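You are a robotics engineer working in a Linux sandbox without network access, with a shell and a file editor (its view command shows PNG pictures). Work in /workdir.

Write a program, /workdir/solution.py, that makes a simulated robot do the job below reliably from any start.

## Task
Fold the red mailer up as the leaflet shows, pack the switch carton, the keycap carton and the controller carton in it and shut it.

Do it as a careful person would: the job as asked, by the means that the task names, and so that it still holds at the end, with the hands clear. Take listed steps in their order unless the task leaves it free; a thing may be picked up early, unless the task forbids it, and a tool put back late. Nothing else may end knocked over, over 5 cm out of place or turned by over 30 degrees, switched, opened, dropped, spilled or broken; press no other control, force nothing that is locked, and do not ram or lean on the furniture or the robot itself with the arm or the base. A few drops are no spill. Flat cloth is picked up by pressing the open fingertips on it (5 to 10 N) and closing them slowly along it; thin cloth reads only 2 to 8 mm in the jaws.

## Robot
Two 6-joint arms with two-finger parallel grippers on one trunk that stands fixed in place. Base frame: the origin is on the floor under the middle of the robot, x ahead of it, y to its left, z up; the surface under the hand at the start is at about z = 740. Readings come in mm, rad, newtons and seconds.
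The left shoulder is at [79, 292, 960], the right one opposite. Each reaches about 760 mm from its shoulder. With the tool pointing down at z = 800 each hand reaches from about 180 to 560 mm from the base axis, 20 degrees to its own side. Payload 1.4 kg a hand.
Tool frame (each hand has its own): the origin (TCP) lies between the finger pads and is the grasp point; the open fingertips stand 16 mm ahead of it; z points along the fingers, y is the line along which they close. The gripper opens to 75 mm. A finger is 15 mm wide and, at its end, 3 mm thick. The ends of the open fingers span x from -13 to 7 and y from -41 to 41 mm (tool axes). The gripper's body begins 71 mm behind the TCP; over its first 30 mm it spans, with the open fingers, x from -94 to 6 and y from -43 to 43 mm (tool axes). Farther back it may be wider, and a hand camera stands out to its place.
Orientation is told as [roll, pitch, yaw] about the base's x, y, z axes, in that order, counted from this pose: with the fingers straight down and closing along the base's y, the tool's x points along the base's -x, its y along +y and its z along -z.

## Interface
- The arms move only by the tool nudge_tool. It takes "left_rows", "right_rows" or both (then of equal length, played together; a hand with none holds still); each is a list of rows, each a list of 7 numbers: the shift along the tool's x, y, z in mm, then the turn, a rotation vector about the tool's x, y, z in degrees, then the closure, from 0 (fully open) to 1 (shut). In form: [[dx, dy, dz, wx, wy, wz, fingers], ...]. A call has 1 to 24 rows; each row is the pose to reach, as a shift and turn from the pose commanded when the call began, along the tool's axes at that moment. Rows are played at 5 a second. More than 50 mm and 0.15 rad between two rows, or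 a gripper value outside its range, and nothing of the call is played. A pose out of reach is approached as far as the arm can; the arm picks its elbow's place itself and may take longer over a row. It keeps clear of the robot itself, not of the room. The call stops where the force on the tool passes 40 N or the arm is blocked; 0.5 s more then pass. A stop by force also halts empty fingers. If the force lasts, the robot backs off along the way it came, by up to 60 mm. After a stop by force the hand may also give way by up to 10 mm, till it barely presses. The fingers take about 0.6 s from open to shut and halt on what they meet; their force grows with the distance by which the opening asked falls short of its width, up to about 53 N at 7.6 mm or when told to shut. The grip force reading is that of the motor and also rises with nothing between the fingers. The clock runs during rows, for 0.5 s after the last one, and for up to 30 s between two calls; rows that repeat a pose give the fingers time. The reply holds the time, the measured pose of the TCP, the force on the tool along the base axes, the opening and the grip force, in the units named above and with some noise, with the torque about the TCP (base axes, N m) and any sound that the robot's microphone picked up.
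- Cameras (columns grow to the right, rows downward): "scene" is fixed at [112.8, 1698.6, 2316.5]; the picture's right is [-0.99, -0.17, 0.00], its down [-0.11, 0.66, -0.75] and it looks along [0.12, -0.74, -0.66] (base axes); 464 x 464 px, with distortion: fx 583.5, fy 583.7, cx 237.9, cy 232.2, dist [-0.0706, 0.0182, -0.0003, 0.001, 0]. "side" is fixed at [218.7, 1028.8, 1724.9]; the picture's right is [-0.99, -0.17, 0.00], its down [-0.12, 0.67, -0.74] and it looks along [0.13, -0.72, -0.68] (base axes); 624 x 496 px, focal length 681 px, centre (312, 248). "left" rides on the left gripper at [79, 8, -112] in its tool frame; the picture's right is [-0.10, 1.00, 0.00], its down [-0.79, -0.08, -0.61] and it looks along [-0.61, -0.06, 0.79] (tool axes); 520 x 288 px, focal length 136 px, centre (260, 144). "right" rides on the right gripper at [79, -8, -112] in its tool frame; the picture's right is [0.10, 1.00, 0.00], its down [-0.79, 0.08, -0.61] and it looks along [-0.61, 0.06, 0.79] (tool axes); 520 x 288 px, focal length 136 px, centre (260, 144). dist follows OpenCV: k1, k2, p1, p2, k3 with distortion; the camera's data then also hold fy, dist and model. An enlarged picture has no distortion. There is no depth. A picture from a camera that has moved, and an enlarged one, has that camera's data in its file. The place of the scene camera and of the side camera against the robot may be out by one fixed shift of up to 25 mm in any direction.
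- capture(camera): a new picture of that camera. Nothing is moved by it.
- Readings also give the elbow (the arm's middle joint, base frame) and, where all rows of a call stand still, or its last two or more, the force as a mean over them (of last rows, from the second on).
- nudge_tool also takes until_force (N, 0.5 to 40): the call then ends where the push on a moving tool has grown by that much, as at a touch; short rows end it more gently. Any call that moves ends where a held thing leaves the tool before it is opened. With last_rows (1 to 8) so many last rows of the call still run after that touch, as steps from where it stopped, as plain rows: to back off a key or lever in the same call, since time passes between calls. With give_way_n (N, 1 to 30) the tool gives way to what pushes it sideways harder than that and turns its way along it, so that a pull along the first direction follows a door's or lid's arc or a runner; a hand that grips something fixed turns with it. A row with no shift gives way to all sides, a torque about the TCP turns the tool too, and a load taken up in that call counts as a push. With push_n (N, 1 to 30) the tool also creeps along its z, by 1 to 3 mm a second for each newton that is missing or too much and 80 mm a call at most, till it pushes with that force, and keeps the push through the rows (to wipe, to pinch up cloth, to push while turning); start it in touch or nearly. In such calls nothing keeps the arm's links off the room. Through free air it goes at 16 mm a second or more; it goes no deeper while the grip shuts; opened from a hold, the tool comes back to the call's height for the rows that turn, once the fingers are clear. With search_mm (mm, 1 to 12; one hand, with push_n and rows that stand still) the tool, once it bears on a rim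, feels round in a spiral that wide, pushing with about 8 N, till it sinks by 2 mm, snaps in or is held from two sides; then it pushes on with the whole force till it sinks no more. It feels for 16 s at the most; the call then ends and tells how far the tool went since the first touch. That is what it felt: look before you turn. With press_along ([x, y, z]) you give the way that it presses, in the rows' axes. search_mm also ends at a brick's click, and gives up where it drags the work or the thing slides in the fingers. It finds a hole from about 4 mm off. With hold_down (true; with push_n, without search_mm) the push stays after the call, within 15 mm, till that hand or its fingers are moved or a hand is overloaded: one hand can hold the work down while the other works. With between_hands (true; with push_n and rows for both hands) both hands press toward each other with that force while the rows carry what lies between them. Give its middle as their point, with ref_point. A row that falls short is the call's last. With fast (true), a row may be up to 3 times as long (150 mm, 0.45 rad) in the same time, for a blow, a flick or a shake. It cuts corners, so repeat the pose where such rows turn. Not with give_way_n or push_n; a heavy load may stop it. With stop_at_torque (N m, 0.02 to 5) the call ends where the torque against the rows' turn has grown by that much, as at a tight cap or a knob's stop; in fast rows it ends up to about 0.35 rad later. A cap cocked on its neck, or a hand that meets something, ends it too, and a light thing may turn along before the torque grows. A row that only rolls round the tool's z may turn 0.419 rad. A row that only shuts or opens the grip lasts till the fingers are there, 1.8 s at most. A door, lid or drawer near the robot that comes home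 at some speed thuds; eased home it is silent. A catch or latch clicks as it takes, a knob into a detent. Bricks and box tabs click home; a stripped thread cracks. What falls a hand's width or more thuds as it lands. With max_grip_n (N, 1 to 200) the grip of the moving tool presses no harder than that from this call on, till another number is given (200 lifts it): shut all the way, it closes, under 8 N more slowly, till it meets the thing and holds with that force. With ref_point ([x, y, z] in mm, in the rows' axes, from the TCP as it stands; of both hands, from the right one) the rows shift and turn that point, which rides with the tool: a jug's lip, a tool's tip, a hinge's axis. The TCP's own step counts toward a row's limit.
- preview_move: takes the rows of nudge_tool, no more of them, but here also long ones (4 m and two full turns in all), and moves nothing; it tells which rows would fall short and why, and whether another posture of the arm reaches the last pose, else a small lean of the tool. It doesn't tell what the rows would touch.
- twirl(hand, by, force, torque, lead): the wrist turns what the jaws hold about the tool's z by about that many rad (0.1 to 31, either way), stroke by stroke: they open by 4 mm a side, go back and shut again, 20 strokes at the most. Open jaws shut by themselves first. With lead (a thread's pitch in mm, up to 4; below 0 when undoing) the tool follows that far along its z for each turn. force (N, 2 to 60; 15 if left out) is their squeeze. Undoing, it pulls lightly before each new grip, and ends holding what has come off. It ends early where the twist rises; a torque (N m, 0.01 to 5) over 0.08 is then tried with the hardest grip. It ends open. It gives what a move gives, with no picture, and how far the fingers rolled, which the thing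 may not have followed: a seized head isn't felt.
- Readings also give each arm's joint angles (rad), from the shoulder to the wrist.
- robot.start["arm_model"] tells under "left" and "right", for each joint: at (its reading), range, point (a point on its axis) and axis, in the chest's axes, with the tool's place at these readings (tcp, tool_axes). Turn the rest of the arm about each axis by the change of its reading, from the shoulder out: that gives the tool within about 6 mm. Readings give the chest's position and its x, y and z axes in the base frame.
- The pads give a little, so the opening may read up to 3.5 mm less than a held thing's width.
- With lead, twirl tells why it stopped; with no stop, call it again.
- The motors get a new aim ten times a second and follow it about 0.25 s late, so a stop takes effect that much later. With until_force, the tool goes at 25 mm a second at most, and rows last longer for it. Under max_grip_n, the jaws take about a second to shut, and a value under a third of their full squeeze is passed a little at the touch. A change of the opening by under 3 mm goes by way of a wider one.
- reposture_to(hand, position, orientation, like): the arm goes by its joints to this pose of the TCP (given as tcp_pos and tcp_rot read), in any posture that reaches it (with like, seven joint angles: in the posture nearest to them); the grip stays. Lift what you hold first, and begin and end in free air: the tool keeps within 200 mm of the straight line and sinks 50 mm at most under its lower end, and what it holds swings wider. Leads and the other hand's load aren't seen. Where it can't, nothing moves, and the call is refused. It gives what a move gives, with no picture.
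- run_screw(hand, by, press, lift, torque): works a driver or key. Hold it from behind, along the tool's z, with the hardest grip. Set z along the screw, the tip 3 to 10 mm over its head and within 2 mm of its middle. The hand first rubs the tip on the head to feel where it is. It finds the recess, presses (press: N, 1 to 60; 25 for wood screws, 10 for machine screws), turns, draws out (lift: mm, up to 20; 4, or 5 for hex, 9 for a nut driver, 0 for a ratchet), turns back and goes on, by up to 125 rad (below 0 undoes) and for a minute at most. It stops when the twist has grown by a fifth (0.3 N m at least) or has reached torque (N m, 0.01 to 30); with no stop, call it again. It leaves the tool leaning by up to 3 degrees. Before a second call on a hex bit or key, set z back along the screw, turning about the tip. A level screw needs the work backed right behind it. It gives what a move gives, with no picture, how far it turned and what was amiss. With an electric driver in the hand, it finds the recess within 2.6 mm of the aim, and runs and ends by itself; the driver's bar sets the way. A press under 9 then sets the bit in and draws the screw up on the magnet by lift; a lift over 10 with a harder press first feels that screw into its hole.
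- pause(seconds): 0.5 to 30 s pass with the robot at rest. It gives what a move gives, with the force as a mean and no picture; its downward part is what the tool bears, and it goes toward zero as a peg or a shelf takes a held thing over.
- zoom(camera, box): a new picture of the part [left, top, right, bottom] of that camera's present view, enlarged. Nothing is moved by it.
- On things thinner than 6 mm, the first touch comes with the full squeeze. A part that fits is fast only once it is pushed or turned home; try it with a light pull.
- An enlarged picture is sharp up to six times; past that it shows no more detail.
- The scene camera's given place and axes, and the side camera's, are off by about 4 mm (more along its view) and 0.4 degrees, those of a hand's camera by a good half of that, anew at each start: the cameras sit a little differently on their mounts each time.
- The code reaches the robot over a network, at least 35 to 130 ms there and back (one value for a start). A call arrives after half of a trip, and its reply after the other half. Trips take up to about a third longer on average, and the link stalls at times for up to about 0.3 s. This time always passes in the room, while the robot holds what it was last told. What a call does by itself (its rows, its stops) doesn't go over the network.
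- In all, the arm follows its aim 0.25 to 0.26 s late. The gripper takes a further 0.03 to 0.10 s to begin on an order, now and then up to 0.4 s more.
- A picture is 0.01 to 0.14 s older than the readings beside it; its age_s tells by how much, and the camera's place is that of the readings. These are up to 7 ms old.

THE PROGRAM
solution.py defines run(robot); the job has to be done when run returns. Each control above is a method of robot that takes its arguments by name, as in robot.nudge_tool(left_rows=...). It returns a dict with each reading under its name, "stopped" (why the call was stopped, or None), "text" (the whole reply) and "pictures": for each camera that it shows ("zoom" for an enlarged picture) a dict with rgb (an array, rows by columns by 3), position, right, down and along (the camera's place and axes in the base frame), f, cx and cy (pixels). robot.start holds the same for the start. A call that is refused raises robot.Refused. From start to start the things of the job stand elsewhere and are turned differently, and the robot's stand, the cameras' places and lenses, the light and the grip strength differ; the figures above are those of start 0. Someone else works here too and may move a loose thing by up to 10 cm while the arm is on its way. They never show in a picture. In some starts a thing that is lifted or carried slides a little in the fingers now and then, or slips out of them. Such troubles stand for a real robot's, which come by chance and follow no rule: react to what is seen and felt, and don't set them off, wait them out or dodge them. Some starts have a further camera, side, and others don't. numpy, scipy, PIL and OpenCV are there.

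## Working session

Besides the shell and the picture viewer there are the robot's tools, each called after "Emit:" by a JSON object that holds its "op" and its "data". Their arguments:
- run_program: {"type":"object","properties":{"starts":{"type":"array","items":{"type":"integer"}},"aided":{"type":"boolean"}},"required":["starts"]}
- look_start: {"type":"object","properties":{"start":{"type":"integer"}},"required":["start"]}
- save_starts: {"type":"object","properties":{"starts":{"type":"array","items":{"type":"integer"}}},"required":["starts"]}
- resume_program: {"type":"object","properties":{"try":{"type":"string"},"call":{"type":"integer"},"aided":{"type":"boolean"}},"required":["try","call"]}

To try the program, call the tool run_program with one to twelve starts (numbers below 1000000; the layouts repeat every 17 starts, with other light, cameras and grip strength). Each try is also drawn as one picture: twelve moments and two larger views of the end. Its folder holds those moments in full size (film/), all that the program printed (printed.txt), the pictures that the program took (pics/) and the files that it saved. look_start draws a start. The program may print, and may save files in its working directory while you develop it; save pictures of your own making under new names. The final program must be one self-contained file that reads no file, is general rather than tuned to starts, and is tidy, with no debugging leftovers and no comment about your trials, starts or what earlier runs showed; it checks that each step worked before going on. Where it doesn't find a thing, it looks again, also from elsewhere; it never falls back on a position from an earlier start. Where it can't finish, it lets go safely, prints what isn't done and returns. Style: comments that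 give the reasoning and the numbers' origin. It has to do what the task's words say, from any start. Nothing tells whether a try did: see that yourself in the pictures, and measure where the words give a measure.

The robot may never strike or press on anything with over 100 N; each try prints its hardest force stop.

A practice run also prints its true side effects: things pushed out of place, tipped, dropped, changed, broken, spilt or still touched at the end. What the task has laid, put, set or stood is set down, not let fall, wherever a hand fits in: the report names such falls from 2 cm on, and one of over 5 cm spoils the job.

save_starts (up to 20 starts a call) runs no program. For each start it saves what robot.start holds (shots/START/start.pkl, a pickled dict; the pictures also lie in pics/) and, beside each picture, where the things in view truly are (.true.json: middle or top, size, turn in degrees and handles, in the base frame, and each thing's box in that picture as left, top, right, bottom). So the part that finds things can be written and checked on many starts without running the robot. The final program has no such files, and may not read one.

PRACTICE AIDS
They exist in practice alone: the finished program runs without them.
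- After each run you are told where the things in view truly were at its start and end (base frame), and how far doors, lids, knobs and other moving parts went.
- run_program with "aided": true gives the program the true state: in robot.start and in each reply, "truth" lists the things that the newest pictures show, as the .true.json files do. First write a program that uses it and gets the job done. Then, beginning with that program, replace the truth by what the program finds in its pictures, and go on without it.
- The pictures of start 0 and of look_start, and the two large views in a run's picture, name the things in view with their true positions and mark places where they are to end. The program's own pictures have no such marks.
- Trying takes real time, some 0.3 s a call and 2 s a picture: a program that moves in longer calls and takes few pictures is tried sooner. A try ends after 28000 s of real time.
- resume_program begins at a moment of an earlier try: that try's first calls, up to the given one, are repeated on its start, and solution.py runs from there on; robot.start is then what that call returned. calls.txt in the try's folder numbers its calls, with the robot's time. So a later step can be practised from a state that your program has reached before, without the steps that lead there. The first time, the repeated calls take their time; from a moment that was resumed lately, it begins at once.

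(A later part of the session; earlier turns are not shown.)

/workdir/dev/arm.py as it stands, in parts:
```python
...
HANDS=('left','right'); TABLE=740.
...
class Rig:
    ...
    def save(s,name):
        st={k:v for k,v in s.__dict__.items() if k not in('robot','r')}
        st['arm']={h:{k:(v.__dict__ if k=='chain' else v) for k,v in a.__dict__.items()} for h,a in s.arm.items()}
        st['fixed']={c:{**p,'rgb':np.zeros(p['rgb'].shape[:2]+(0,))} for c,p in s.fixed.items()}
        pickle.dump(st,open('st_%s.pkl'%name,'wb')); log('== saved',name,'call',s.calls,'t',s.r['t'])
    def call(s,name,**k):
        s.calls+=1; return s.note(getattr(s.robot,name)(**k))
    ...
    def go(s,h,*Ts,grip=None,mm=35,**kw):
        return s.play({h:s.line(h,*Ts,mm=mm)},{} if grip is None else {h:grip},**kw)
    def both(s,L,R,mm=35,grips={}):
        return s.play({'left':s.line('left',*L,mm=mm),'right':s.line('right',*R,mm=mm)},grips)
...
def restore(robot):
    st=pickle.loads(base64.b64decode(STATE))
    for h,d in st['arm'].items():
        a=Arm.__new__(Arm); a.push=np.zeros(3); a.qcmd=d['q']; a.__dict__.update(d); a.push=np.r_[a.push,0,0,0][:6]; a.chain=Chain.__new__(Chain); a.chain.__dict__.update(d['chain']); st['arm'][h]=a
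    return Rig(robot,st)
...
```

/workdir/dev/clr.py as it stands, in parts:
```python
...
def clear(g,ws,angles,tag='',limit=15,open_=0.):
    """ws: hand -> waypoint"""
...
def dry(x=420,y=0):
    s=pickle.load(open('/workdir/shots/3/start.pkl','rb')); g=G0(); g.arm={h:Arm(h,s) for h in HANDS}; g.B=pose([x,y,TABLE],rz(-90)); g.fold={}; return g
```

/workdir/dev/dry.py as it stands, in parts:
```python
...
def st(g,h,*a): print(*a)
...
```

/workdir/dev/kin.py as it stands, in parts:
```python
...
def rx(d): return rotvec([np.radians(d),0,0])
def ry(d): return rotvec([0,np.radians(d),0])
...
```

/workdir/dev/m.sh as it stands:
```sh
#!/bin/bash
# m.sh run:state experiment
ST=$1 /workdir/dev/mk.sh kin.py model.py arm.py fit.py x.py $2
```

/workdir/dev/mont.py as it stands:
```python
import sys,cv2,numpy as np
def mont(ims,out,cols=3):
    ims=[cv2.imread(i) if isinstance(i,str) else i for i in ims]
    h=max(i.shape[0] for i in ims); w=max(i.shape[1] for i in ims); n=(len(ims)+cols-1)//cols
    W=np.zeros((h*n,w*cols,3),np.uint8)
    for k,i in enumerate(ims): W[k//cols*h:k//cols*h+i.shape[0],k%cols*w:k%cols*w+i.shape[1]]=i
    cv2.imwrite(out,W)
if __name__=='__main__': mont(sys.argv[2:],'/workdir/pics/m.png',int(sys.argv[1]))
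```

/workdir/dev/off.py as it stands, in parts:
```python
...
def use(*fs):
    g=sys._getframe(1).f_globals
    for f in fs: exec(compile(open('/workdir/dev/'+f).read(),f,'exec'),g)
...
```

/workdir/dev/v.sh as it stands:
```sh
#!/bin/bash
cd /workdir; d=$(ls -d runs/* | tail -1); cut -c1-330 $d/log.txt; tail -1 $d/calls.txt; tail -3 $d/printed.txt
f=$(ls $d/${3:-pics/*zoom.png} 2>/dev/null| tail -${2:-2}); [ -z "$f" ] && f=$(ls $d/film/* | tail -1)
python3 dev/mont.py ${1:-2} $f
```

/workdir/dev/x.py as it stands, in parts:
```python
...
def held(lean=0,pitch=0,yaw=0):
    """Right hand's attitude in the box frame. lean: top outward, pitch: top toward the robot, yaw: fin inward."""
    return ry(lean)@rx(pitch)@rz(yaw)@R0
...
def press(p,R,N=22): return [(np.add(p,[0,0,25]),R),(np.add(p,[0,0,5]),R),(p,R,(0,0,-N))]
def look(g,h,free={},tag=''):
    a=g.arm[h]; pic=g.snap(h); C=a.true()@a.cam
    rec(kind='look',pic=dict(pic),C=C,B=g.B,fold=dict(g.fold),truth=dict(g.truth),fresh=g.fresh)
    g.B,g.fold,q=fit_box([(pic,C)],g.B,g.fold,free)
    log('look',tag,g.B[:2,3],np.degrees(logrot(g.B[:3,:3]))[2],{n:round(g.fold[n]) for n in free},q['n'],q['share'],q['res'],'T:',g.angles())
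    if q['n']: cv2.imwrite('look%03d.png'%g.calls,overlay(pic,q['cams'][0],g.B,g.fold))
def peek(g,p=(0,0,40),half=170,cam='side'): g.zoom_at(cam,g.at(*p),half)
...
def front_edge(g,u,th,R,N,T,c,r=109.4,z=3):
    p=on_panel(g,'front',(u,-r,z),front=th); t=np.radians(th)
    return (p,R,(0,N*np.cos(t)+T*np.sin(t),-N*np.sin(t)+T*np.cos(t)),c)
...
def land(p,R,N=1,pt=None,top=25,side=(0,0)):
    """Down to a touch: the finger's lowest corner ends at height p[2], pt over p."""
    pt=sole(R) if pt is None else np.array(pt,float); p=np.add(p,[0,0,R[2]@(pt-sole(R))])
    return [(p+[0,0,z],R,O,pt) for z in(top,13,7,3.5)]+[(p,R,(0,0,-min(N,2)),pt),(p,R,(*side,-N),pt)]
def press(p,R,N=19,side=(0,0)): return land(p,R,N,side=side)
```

View /workdir/pics/m.png

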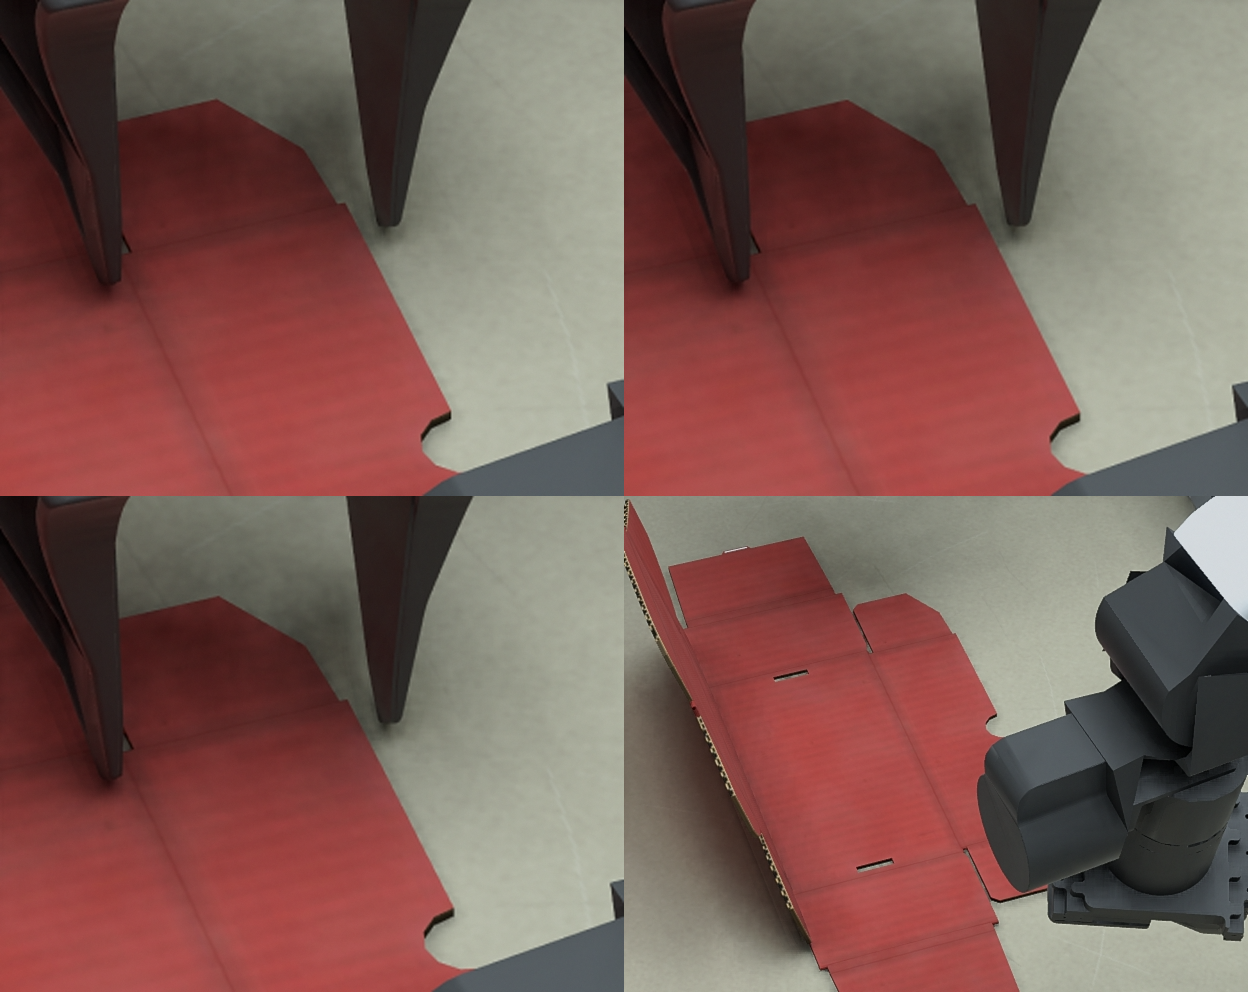

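```bash
cd /workdir/dev; cat > e18.py <<'E'
def run(robot):
    g=restore(robot); h='right'; u=70
    def K(d,w,P,T,lean=0,vi=-45,z=3):
        R=rx(-d)@held(lean,0,90); t=np.radians(d); x=np.interp(lean,[-3,3],[-4,6])
        return ((u+x,vi,z),R,np.array([0,0,-P]),(x,-w/2,16),(T*np.array([0,np.sin(t),np.cos(t)]),(x,w/2,16)))
    go(g,'left',((280,-120,100),held(20,0,20)))
    for N,P,turn in((13,22,0),(13,22,1)):
        w=68
        go(g,h,((u+40,-90,70),held(0,0,70)),*[K(-2.7,w,0,0,z=z) for z in(30,16,10,6.5)],K(-2.7,w,1,-1),K(-2.7,w,17,-5),grip=1-w/75,max_grip_n=200)
        peek(g,(u,-110,3),25)
        go(g,h,*[K(-2.7,w-3,19,-4)]*4,grip=1,max_grip_n=N); w=g.r[h+'_gripper_width']; st(g,h,'shut',N,w,g.r[h+'_grip_force']); ok=True
        peek(g,(u,-110,3),25)
        plan=[[(-2.7,0),(0,1),(3,2),(6,3)],[(9,4)],[(11,4.5)],[(11,4.5)]] if not turn else [[(-2.7,0),(0,1),(4,2.3)],[(3,2.3,10),(1,2.5,25),(1,2.7,38)],[(6,4,38),(10,4.5,38)],[(16,4.5,38)],[(22,4.5,38)]]
        for k,ds in enumerate(plan):
            go(g,h,*[K(d,w,P,*T) for d,*T in ds]); st(g,h,ds[-1],g.r[h+'_gripper_width'],g.r[h+'_grip_force'])
            if g.r[h+'_gripper_width']<52: ok=False; break
            if k==1: peek(g,(u,-110,10),25)
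        d,_,*l=ds[-1]
        if ok: peek(g,(u,-110,10),25); go(g,h,K(3,w,P,0,*l)); d=3
        go(g,h,K(d,w,0,0,*l,z=6),grip=.05,max_grip_n=200); go(g,h,K(0,w,0,0,*l,z=60),((150,-110,100),held(10,0,20))); look(g,h,{'front':8})
    peek(g,(0,-60,10),150); st(g,h,'off'); g.save('f1')
E
python3 dry.py 29:B e18.py | grep rows; ./m.sh 29:B e18.py
```

```text
(no output)
```

Emit:
{"op": "resume_program", "data": {"try": "029_start3", "call": 80, "aided": true}}

```text
start 3: the program ran to its end; ended at 199 s after 28 calls; force stops 0; side effects: none; picture: runs/036_start3/film.png
truly, at the start (base frame, mm): red mailer middle [313.0, 25.0, 741.0], turned -89.0 degrees; switch carton middle [493.0, 246.0, 749.0], turned -125.0 degrees; red mailer inside top [317.0, 25.0, 743.0], turned -89.0 degrees; keycap carton middle [352.0, -318.0, 748.0], turned -103.0 degrees; controller carton middle [471.0, -212.0, 748.0], turned -173.0 degrees; red mailer right inner wall middle [317.0, -161.0, 741.0], turned to -0.0 degrees (shut 90.0, open 0.0); red mailer right wall top middle [316.0, -130.0, 741.0], turned to -0.0 degrees (shut 90.0, open 0.0); red mailer right outer wall middle [316.0, -97.0, 741.0], turned to -0.0 degrees (shut 90.0, open 0.0); red mailer right back ear middle [394.0, -85.0, 741.0], turned to 0.0 degrees (shut 90.0, open 0.0); red mailer right front ear middle [236.0, -89.0, 741.0], turned to -0.0 degrees (shut 90.0, open 0.0); red mailer left front ear middle [231.0, 135.0, 741.0], turned to -0.0 degrees (shut 90.0, open 0.0); red mailer front wall middle [232.0, 23.0, 741.0], turned to 0.0 degrees (shut 90.0, open 0.0); red mailer right lid wing middle [475.0, -74.0, 741.0], turned to 0.0 degrees (shut 90.0, open 0.0); red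 mailer left outer wall middle [309.0, 147.0, 741.0], turned to -0.0 degrees (shut 90.0, open 0.0); red mailer left wall top middle [309.0, 180.0, 741.0], turned to -0.0 degrees (shut 90.0, open 0.0); red mailer left inner wall middle [308.0, 211.0, 741.0], turned to -0.0 degrees (shut 90.0, open 0.0)
truly, at the end (base frame, mm): red mailer middle [444.0, 1.0, 741.0], turned -90.0 degrees; switch carton middle [425.0, 371.0, 749.0], turned 180.0 degrees; red mailer inside top [448.0, 1.0, 743.0], turned -90.0 degrees; keycap carton middle [367.0, -370.0, 748.0], turned -180.0 degrees; controller carton middle [479.0, -371.0, 748.0], turned -180.0 degrees; red mailer right front ear middle [365.0, -112.0, 744.0], turned to 0.1 degrees (shut 90.0, open 0.0); red mailer right wall top middle [444.0, -154.0, 742.0], turned to -0.1 degrees (shut 90.0, open 0.0); red mailer right outer wall middle [444.0, -122.0, 742.0], turned to 0.2 degrees (shut 90.0, open 0.0); red mailer right inner wall middle [444.0, -185.0, 742.0], turned to 0.1 degrees (shut 90.0, open 0.0); red mailer front wall middle [364.0, 1.0, 744.0], turned to 5.0 degrees (shut 90.0, open 0.0); red mailer left inner wall middle [443.0, 187.0, 742.0], turned to 0.1 degrees (shut 90.0, open 0.0); red mailer right back ear middle [504.0, -111.0, 768.0], turned to -0.9 degrees (shut 90.0, open 0.0); red mailer right lid wing middle [523.0, -102.0, 846.0], turned to 8.4 degrees (shut 90.0, open 0.0); red mailer left front ear middle [365.0, 113.0, 744.0], turned to 0.0 degrees (shut 90.0, open 0.0); red mailer left wall top middle [443.0, 156.0, 742.0], turned to -0.1 degrees (shut 90.0, open 0.0); red mailer left outer wall middle [443.0, 123.0, 742.0], turned to 0.1 degrees (shut 90.0, open 0.0)
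truly, parts that move: red mailer right inner wall turns from 90 (shut) to 0 (open) degrees: -0 at the start, -0 to 0.1 on the way, 0.1 at the end; red mailer right wall top turns from 90 (shut) to 0 (open) degrees: -0 at the start, -0.1 to -0 on the way, -0.1 at the end; red mailer right outer wall turns from 90 (shut) to 0 (open) degrees: -0 at the start, -0 to 0.2 on the way, 0.2 at the end; red mailer right back ear turns from 90 (shut) to 0 (open) degrees: 0 at the start, -0.9 to 0 on the way, -0.9 at the end; red mailer right front ear turns from 90 (shut) to 0 (open) degrees: -0 at the start, -0 to 0.1 on the way, 0.1 at the end; red mailer left front ear turns from 90 (shut) to 0 (open) degrees: -0 at the start, -0 to -0 on the way, 0 at the end; red mailer front wall turns from 90 (shut) to 0 (open) degrees: 0 at the start, 0 to 19.6 on the way, 5 at the end; red mailer right lid wing turns from 90 (shut) to 0 (open) degrees: 0 at the start, 0 to 8.4 on the way, 8.4 at the end
```

```bash
cd /workdir; dev/v.sh 3 9
```

```text
shut 13 62.0 7.4 [71.4, -81.3, -0.3] F [-0.0, -1.6, -22.8] back=74 bearR=0 wingR=8 | 444 2 741 y-90 t0
(6, 3) 61.1 15.1 [71.5, -79.7, 4.9] F [-0.1, -2.5, -18.7] back=74 front=9 bearR=0 wingR=8 | 444 2 741 y-90 t0
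(9, 4) 61.1 11.3 [71.2, -79.3, 6.9] F [-0.1, -2.3, -17.9] back=74 front=13 bearR=0 wingR=8 | 444 2 741 y-90 t0
(11, 4.5) 60.7 10.6 [70.9, -78.5, 7.6] F [-0.0, -2.1, -17.2] back=74 front=15 bearR=0 wingR=8 | 444 2 741 y-90 t0
(11, 4.5) 60.7 11.1 [70.9, -78.5, 7.6] F [-0.0, -2.1, -17.2] back=74 front=15 bearR=0 wingR=8 | 444 2 741 y-90 t0
look  [448.4, 0.6] -90.47 {'front': 2} 170 0.5 0.05 T: front=2 bearR=0 wingR=8 | 444 2 741 y-90 t0
shut 13 62.6 7.8 [71.9, -82.4, -0.5] F [0.0, -1.6, -22.6] back=74 front=2 bearR=0 wingR=8 | 443 2 742 y-90 t0
(4, 2.3) 61.7 14.2 [71.7, -80.1, 4.3] F [-0.1, -2.7, -19.7] back=74 front=9 bearR=0 wingR=8 | 443 2 741 y-90 t0
(1, 2.7, 38) 60.6 8.1 [76.3, -85.9, 3.5] F [-0.3, -2.9, -18.2] back=74 front=9 bearR=0 wingR=8 | 443 2 741 y-90 t0
(10, 4.5, 38) 58.8 8.6 [74.7, -81.2, 10.2] F [-0.1, -2.3, -16.3] back=74 front=19 bearR=0 wingR=8 | 443 2 741 y-90 t0
(16, 4.5, 38) 41.4 0.0 [73.0, -80.4, 10.5] F [0.9, -1.5, -14.7] back=73 front=5 bearR=0 wingR=8 | 441 0 742 y-91 t1
look  [447.5, -0.2] -90.12 {'front': 4} 175 0.51 0.04 T: front=5 bearR=0 wingR=8 | 444 1 741 y-90 t0
off [148.9, -110.8, 99.5] F [0.2, 0.1, 0.3] front=5 bearR=0 wingR=8 | 444 1 741 y-90 t0
== saved f1 call 108 t 198.8
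108 199.3 s zoom
```

View /workdir/pics/m.png

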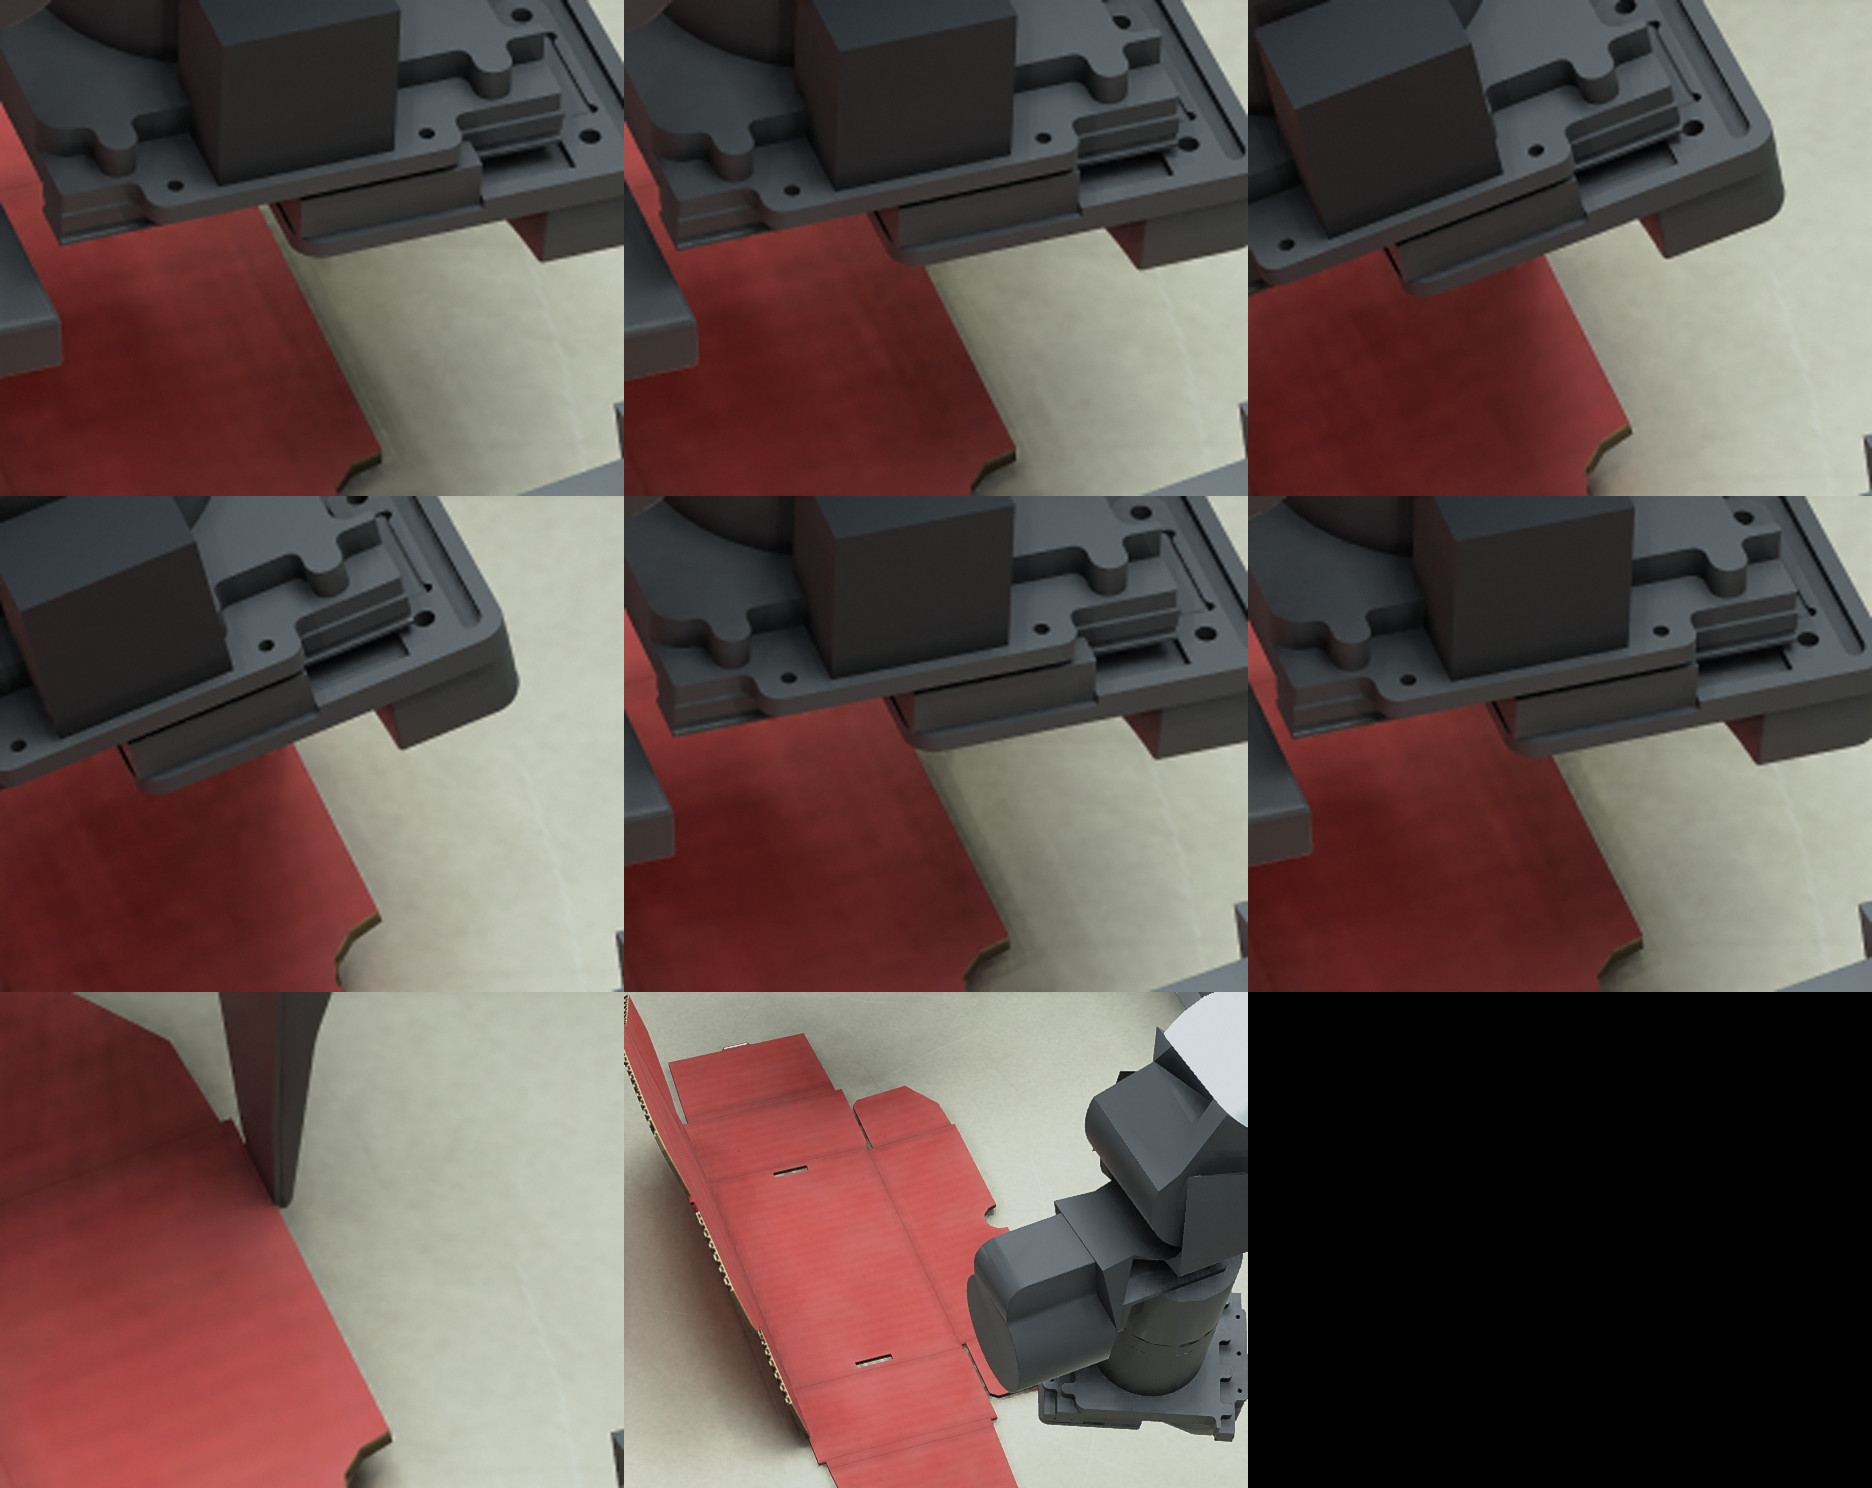

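```bash
cd /workdir/dev; cat > b2.py <<'E'
from off import *
use('kin.py','model.py','arm.py','fit.py','x.py','clr.py')
for y in(0,60):
  g=dry(445,y); print(y)
  for lean in(0,15,30):
    for d in(15,20,25,30):
        clear(g,{'right':((80,-45,3),rx(-d)@held(lean,0,90),O,(6,-31,16))},dict(back=82),(lean,d),limit=15,open_=62)
g=dry(445,0)
for pitch in(0,10,20):
  for d in(25,35,45):
    clear(g,{'right':((147,-28,3),ry(-d)@held(0,pitch,0),O,(6,33,16))},dict(back=82,front=82,fearR=82,bearR=82),('side',pitch,d),limit=15,open_=66)
for x in(262,370):
  g=dry(x,0)
  for d in(0,25,35,45):
    clear(g,{'right':((147,-28,3),ry(-d)@held(0,0,0),O,(6,33,16))},{},('sideA',x,d),limit=15,open_=66)
E
python3 b2.py
```

```text
0
(0, 15) | r.fin-base 15
(0, 20) | r.fin-base 14, r.m5-tuck 5
(0, 25) | r.fin-base 13, r.m5-lid -11, r.wrist-tuck 11
(0, 30) | r IK e=7 j4 m=0, r.fin-base 12, r.m5-lid -28, r.wrist-tuck -8, r.fore-tuck 15
(15, 15) | r.fin-base 14
(15, 20) | r.fin-base 13, r.m5-tuck 0
(15, 25) | r.fin-base 12, r.m5-tuck -17, r.wrist-tuck 11
(15, 30) | r.fin-base 11, r.m5-tuck -33, r.wrist-tuck -9
(30, 15) | r.fin-base 13
(30, 20) | r.fin-base 12, r.m5-tuck 7
(30, 25) | r.fin-base 11, r.m5-wingR -5
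(30, 30) | r.fin-base 10, r.m5-wingR -17, r.wrist-tuck 14
60
(0, 15) | r.fin-base 15
(0, 20) | r IK e=0 j4 m=8, r.fin-base 14, r.m5-tuck 8
(0, 25) | r IK e=59 j4 m=0, r.fin-base 13, r.m5-tuck -19, r.wrist-tuck 8
(0, 30) | r IK e=102 j4 m=2, r.fin-base 12, r.m5-tuck -20, r.wrist-tuck 5
(15, 15) | r.fin-base 14
(15, 20) | r.fin-base 13, r.m5-tuck 4
(15, 25) | r.fin-base 12, r.m5-tuck -14, r.wrist-tuck 14
(15, 30) | r IK e=0 j4 m=7, r.fin-base 11, r.m5-tuck -30, r.wrist-tuck -6
(30, 15) | r.fin-base 13
(30, 20) | r.fin-base 12, r.m5-tuck 7
(30, 25) | r.fin-base 11, r.m5-tuck -7
(30, 30) | r.fin-base 10, r.m5-lid -16
('side', 0, 25) | r.fin-bearR -1, r.rail-wingR 3, r.motor-wingR 14, r.m5-tuck -33, r.wrist-tuck -0
('side', 0, 35) | r.fin-fearR -1, r.rail-wingR 2, r.motor-wingR 14, r.m5-lid -33, r.wrist-tuck -9
('side', 0, 45) | r IK e=3 j4 m=0, r.fin-bearR -1, r.rail-wingR 0, r.motor-wingR 13, r.m5-lid -33, r.wrist-tuck -15, r.fore-tuck -2
('side', 10, 25) | r.fin-fearR 0, r.rail-wingR 7, r.m5-tuck -0
('side', 10, 35) | r.fin-bearR -1, r.rail-lid 6, r.m5-tuck -0
('side', 10, 45) | r.fin-fearR -1, r.rail-lid 4, r.m5-lid 0
('side', 20, 25) | r.fin-fearR -1
('side', 20, 35) | r.fin-fearR -1, r.rail-front 5
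('side', 20, 45) | r.fin-fearR -1, r.rail-front -0
('sideA', 262, 0) | r.cam-shelf 12
('sideA', 262, 25) | r.fin-outerR 13, r.cam-shelf 13
('sideA', 262, 35) | r.fin-outerR 11, r.cam-shelf 6
('sideA', 262, 45) | r.fin-outerR 8, r.cam-shelf 10, r.cam-shelf -5
('sideA', 370, 0) | 
('sideA', 370, 25) | r.fin-outerR 13
('sideA', 370, 35) | r.fin-outerR 11
('sideA', 370, 45) | r.fin-outerR 8
```

```bash
cd /workdir/dev; cat > e19.py <<'E'
VIEW=((170,-120,110),held(10,0,25))
def pry_front(g,h='right',u=60):
    def K(d,w,P,T,z=3):
        R=rx(-d)@held(0,0,90); t=np.radians(d)
        return ((u,-43,z),R,np.array([0,0,-P]),(1,-w/2,16),(T*np.array([0,np.sin(t),np.cos(t)]),(1,w/2,16)))
    w=70
    go(g,h,*[K(-2.7,w,0,0,z=z) for z in(50,28,16,10,6.5)],K(-2.7,w,1,-1),K(-2.7,w,18,-5),grip=1-w/75,max_grip_n=200)
    go(g,h,*[K(-2.7,w-3,20,-4)]*4,grip=1,max_grip_n=17); w=g.r[h+'_gripper_width']; st(g,h,'shut',w,g.r[h+'_grip_force'])
    go(g,h,*[K(d,w,24,T) for d,T in((-2.7,0),(0,1),(3,2),(6,3),(9,4),(12,4.5),(15,4.5),(18,4.5))]); st(g,h,'up',g.r[h+'_gripper_width'],g.r[h+'_grip_force'])
    g.call('pause',seconds=3)
    go(g,h,K(4,w,20,0)); go(g,h,K(4,w,8,0),grip=0,max_grip_n=200); go(g,h,K(4,w,0,0,z=6),K(0,w,0,0,z=60)); go(g,h,VIEW,grip=1)
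def run(robot):
    g=restore(robot); h='right'
    go(g,'left',((280,-120,100),held(20,0,20))); peek(g,(0,-60,10),150)
    pry_front(g); look(g,h,{'front':8}); g.save('pried')
    u=45; R=held(25,25,90); hold=held(32,10,90); c=(5,-3.2,10); t0=g.fold['front']
    both(g,h,[((u+50,-130,60),R)]*5+land((u,-115,1),R,0),[((130,-10,90),hold)]+press((40,14,3),hold,19,(0,-2)))
    peek(g,(0,-70,30),120)
    def E(th,N,T): return front_edge(g,u,th,R,N,T,c,109.4,0)
    go(g,h,E(7.5,1.5,0),E(7.5,3,0),*[E(*a) for a in((10,3.5,.8),(14,4,2),(18,4.5,3.4),(22,4.5,4.5),(27,4,4.5),(33,3,4.5),(40,2.5,4.5))]); st(g,h,'40')
    go(g,h,*[E(*a) for a in((50,1.5,4.5),(60,.5,4.5),(70,0,4.5))],*[front_edge(g,u,th,R,0,5,(6,-2.2,16),r,0) for th,r in((78,102),(85,99),(95,99))]); st(g,h,'95')
    peek(g,(0,-70,30),120)
    go(g,h,*[front_edge(g,u,th,R,0,5,(6,-2.2,16),99,0) for th in(105,115,125,135,143)]); st(g,h,'140')
    peek(g,(0,-30,30),120); g.call('pause',seconds=20)
    go(g,h,*[front_edge(g,u,th,R,0,T,(6,-2.2,16),99,0) for th,T in((135,3),(120,1.5),(105,.5),(90,0),(70,0))],((u+20,-110,80),R),VIEW); st(g,h,'off')
    go(g,'left',((40,14,10),hold),((60,10,75),hold),((200,-20,110),held(20,0,45)),VIEW); g.fold['front']=82
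    for h in HANDS: look(g,h,{'front':8,'back':5})
    peek(g,(0,-30,30),150); g.save('front')
E
python3 dry.py 29:B e19.py ; ./m.sh 29:B e19.py
```

```text
shut 63 0
up 63 0
save pried t+ 15.600000000000001Traceback (most recent call last):
  File "/workdir/dev/dry.py", line 47, in <module>
    run(R_)
    ~~~^^^^
  File "e19.py", line 16, in run
    def note(k,d,lim,i):
    
KeyError: 'front'
```

```bash
cd /workdir/dev && wc -l *.py && cat m.sh v.sh && cat x.py && cat e19.py
```

```text
   24 a10.py
   13 a11.py
   14 a12.py
   14 a2.py
   25 a3.py
   21 a4.py
   16 a5.py
   11 a6.py
   13 a7.py
   12 a8.py
   35 a9.py
  153 arm.py
    6 b1.py
   15 b2.py
    6 b3.py
   24 b4.py
   14 b5.py
   44 clr.py
   47 dry.py
   19 e1.py
   20 e10.py
   26 e11.py
   19 e12.py
   24 e13.py
   26 e14.py
   19 e15.py
   14 e16.py
   18 e17.py
   21 e18.py
   28 e19.py
   15 e2.py
   20 e3.py
   19 e4.py
   29 e5.py
   21 e6.py
   21 e7.py
    8 e8.py
   19 e9.py
   81 fit.py
   45 kin.py
   73 model.py
    8 mont.py
   14 off.py
   53 rob.py
   14 t.py
    5 tail.py
   49 x.py
 1235 total
#!/bin/bash
# m.sh run:state experiment
ST=$1 /workdir/dev/mk.sh kin.py model.py arm.py fit.py x.py $2
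#!/bin/bash
cd /workdir; d=$(ls -d runs/* | tail -1); cut -c1-330 $d/log.txt; tail -1 $d/calls.txt; tail -3 $d/printed.txt
f=$(ls $d/${3:-pics/*zoom.png} 2>/dev/null| tail -${2:-2}); [ -z "$f" ] && f=$(ls $d/film/* | tail -1)
python3 dev/mont.py ${1:-2} $f
R0=np.array([[0,-1,0],[-1,0,0],[0,0,-1.]])
SIDE={'right':1,'left':-1}; OTHER={'right':'left','left':'right'}
def held(lean=0,pitch=0,yaw=0):
    """Right hand's attitude in the box frame. lean: top outward, pitch: top toward the robot, yaw: fin inward."""
    return ry(lean)@rx(pitch)@rz(yaw)@R0
def W(g,h,p,R,F=(0,0,0),pt=TIP,*more):
    """more: further (force, tool point) pairs"""
    M=g.B[:3,:3]@np.diag([SIDE[h],1,1.]); Y=np.diag([1,SIDE[h],1.]); R=M@R@Y
    w=sum(np.r_[M@f,np.cross(R@Y@(np.array(at)-TIP),M@f)] for f,at in((F,pt),*more))
    return pose(g.B[:3,3]+M@p-R@Y@pt,R),w
def loc(g,h): return apply(inv(g.B),g.arm[h].tip())*[SIDE[h],1,1]
def felt(g,h): return g.B[:3,:3].T@g.arm[h].felt()*[SIDE[h],1,1]
def st(g,h,*a): log(*a,loc(g,h),'F',felt(g,h),g.angles())
def go(g,h,*ws,**k): return g.go(h,*[W(g,h,*w) for w in ws],**k)
def both(g,h,a,b,**k):
    P={h:[W(g,h,*w) for w in a],OTHER[h]:[W(g,OTHER[h],*w) for w in b]}
    return g.both(P['left'],P['right'],**k)
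def press(p,R,N=22): return [(np.add(p,[0,0,25]),R),(np.add(p,[0,0,5]),R),(p,R,(0,0,-N))]
def look(g,h,free={},tag=''):
    a=g.arm[h]; pic=g.snap(h); C=a.true()@a.cam
    rec(kind='look',pic=dict(pic),C=C,B=g.B,fold=dict(g.fold),truth=dict(g.truth),fresh=g.fresh)
    g.B,g.fold,q=fit_box([(pic,C)],g.B,g.fold,free)
    log('look',tag,g.B[:2,3],np.degrees(logrot(g.B[:3,:3]))[2],{n:round(g.fold[n]) for n in free},q['n'],q['share'],q['res'],'T:',g.angles())
    if q['n']: cv2.imwrite('look%03d.png'%g.calls,overlay(pic,q['cams'][0],g.B,g.fold))
def peek(g,p=(0,0,40),half=170,cam='side'): g.zoom_at(cam,g.at(*p),half)
def on_panel(g,name,p,**ang): return apply(panel_poses({**g.fold,**ang})[name],p)
def lifted(T,z): return pose(T[:3,3]+[0,0,z],T[:3,:3])
def drag(g,B1,P=(175,0,3),R=None,N=3):
    R=held(15,0,0) if R is None else R
    both(g,'right',press(P,R,N),press(P,R,N))
    B0=g.B; paths={h:[] for h in HANDS}; prev={h:W(g,h,P,R)[0][:3,3] for h in HANDS}
    for s in np.linspace(0,1,11)[1:]:
        g.B=blend(B0,B1,s)
        for h in HANDS:
            T=W(g,h,P,R)[0]; paths[h].append((T,np.r_[.55*N*unit(T[:3,3]-prev[h])+[0,0,-N],0,0,0])); prev[h]=T[:3,3]
    for h in HANDS: paths[h].append(paths[h][-1])
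    g.both(paths['left'],paths['right'])
    up=[(P,R),(np.add(P,[0,0,30]),R),((180,-110,100),held(10,0,20))]; both(g,'right',up,up)
def front_edge(g,u,th,R,N,T,c,r=109.4,z=3):
    p=on_panel(g,'front',(u,-r,z),front=th); t=np.radians(th)
    return (p,R,(0,N*np.cos(t)+T*np.sin(t),-N*np.sin(t)+T*np.cos(t)),c)
O=np.zeros(3)
END=np.array([[x,y,16.] for x in(-4,6) for y in(-2.2,2.2)])
def sole(R): return END[(END@R[2]).argmin()]
def land(p,R,N=1,pt=None,top=25,side=(0,0)):
    """Down to a touch: the finger's lowest corner ends at height p[2], pt over p."""
    pt=sole(R) if pt is None else np.array(pt,float); p=np.add(p,[0,0,R[2]@(pt-sole(R))])
    return [(p+[0,0,z],R,O,pt) for z in(top,13,7,3.5)]+[(p,R,(0,0,-min(N,2)),pt),(p,R,(*side,-N),pt)]
def press(p,R,N=19,side=(0,0)): return land(p,R,N,side=side)
VIEW=((170,-120,110),held(10,0,25))
def pry_front(g,h='right',u=60):
    def K(d,w,P,T,z=3):
        R=rx(-d)@held(0,0,90); t=np.radians(d)
        return ((u,-43,z),R,np.array([0,0,-P]),(1,-w/2,16),(T*np.array([0,np.sin(t),np.cos(t)]),(1,w/2,16)))
    w=70
    go(g,h,*[K(-2.7,w,0,0,z=z) for z in(50,28,16,10,6.5)],K(-2.7,w,1,-1),K(-2.7,w,18,-5),grip=1-w/75,max_grip_n=200)
    go(g,h,*[K(-2.7,w-3,20,-4)]*4,grip=1,max_grip_n=17); w=g.r[h+'_gripper_width']; st(g,h,'shut',w,g.r[h+'_grip_force'])
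    go(g,h,*[K(d,w,24,T) for d,T in((-2.7,0),(0,1),(3,2),(6,3),(9,4),(12,4.5),(15,4.5),(18,4.5))]); st(g,h,'up',g.r[h+'_gripper_width'],g.r[h+'_grip_force'])
    g.call('pause',seconds=3)
    go(g,h,K(4,w,20,0)); go(g,h,K(4,w,8,0),grip=0,max_grip_n=200); go(g,h,K(4,w,0,0,z=6),K(0,w,0,0,z=60)); go(g,h,VIEW,grip=1)
def run(robot):
    g=restore(robot); h='right'
    go(g,'left',((280,-120,100),held(20,0,20))); peek(g,(0,-60,10),150)
    pry_front(g); look(g,h,{'front':8}); g.save('pried')
    u=45; R=held(25,25,90); hold=held(32,10,90); c=(5,-3.2,10); t0=g.fold['front']
    both(g,h,[((u+50,-130,60),R)]*5+land((u,-115,1),R,0),[((130,-10,90),hold)]+press((40,14,3),hold,19,(0,-2)))
    peek(g,(0,-70,30),120)
    def E(th,N,T): return front_edge(g,u,th,R,N,T,c,109.4,0)
    go(g,h,E(7.5,1.5,0),E(7.5,3,0),*[E(*a) for a in((10,3.5,.8),(14,4,2),(18,4.5,3.4),(22,4.5,4.5),(27,4,4.5),(33,3,4.5),(40,2.5,4.5))]); st(g,h,'40')
    go(g,h,*[E(*a) for a in((50,1.5,4.5),(60,.5,4.5),(70,0,4.5))],*[front_edge(g,u,th,R,0,5,(6,-2.2,16),r,0) for th,r in((78,102),(85,99),(95,99))]); st(g,h,'95')
    peek(g,(0,-70,30),120)
    go(g,h,*[front_edge(g,u,th,R,0,5,(6,-2.2,16),99,0) for th in(105,115,125,135,143)]); st(g,h,'140')
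    peek(g,(0,-30,30),120); g.call('pause',seconds=20)
    go(g,h,*[front_edge(g,u,th,R,0,T,(6,-2.2,16),99,0) for th,T in((135,3),(120,1.5),(105,.5),(90,0),(70,0))],((u+20,-110,80),R),VIEW); st(g,h,'off')
    go(g,'left',((40,14,10),hold),((60,10,75),hold),((200,-20,110),held(20,0,45)),VIEW); g.fold['front']=82
    for h in HANDS: look(g,h,{'front':8,'back':5})
    peek(g,(0,-30,30),150); g.save('front')
```

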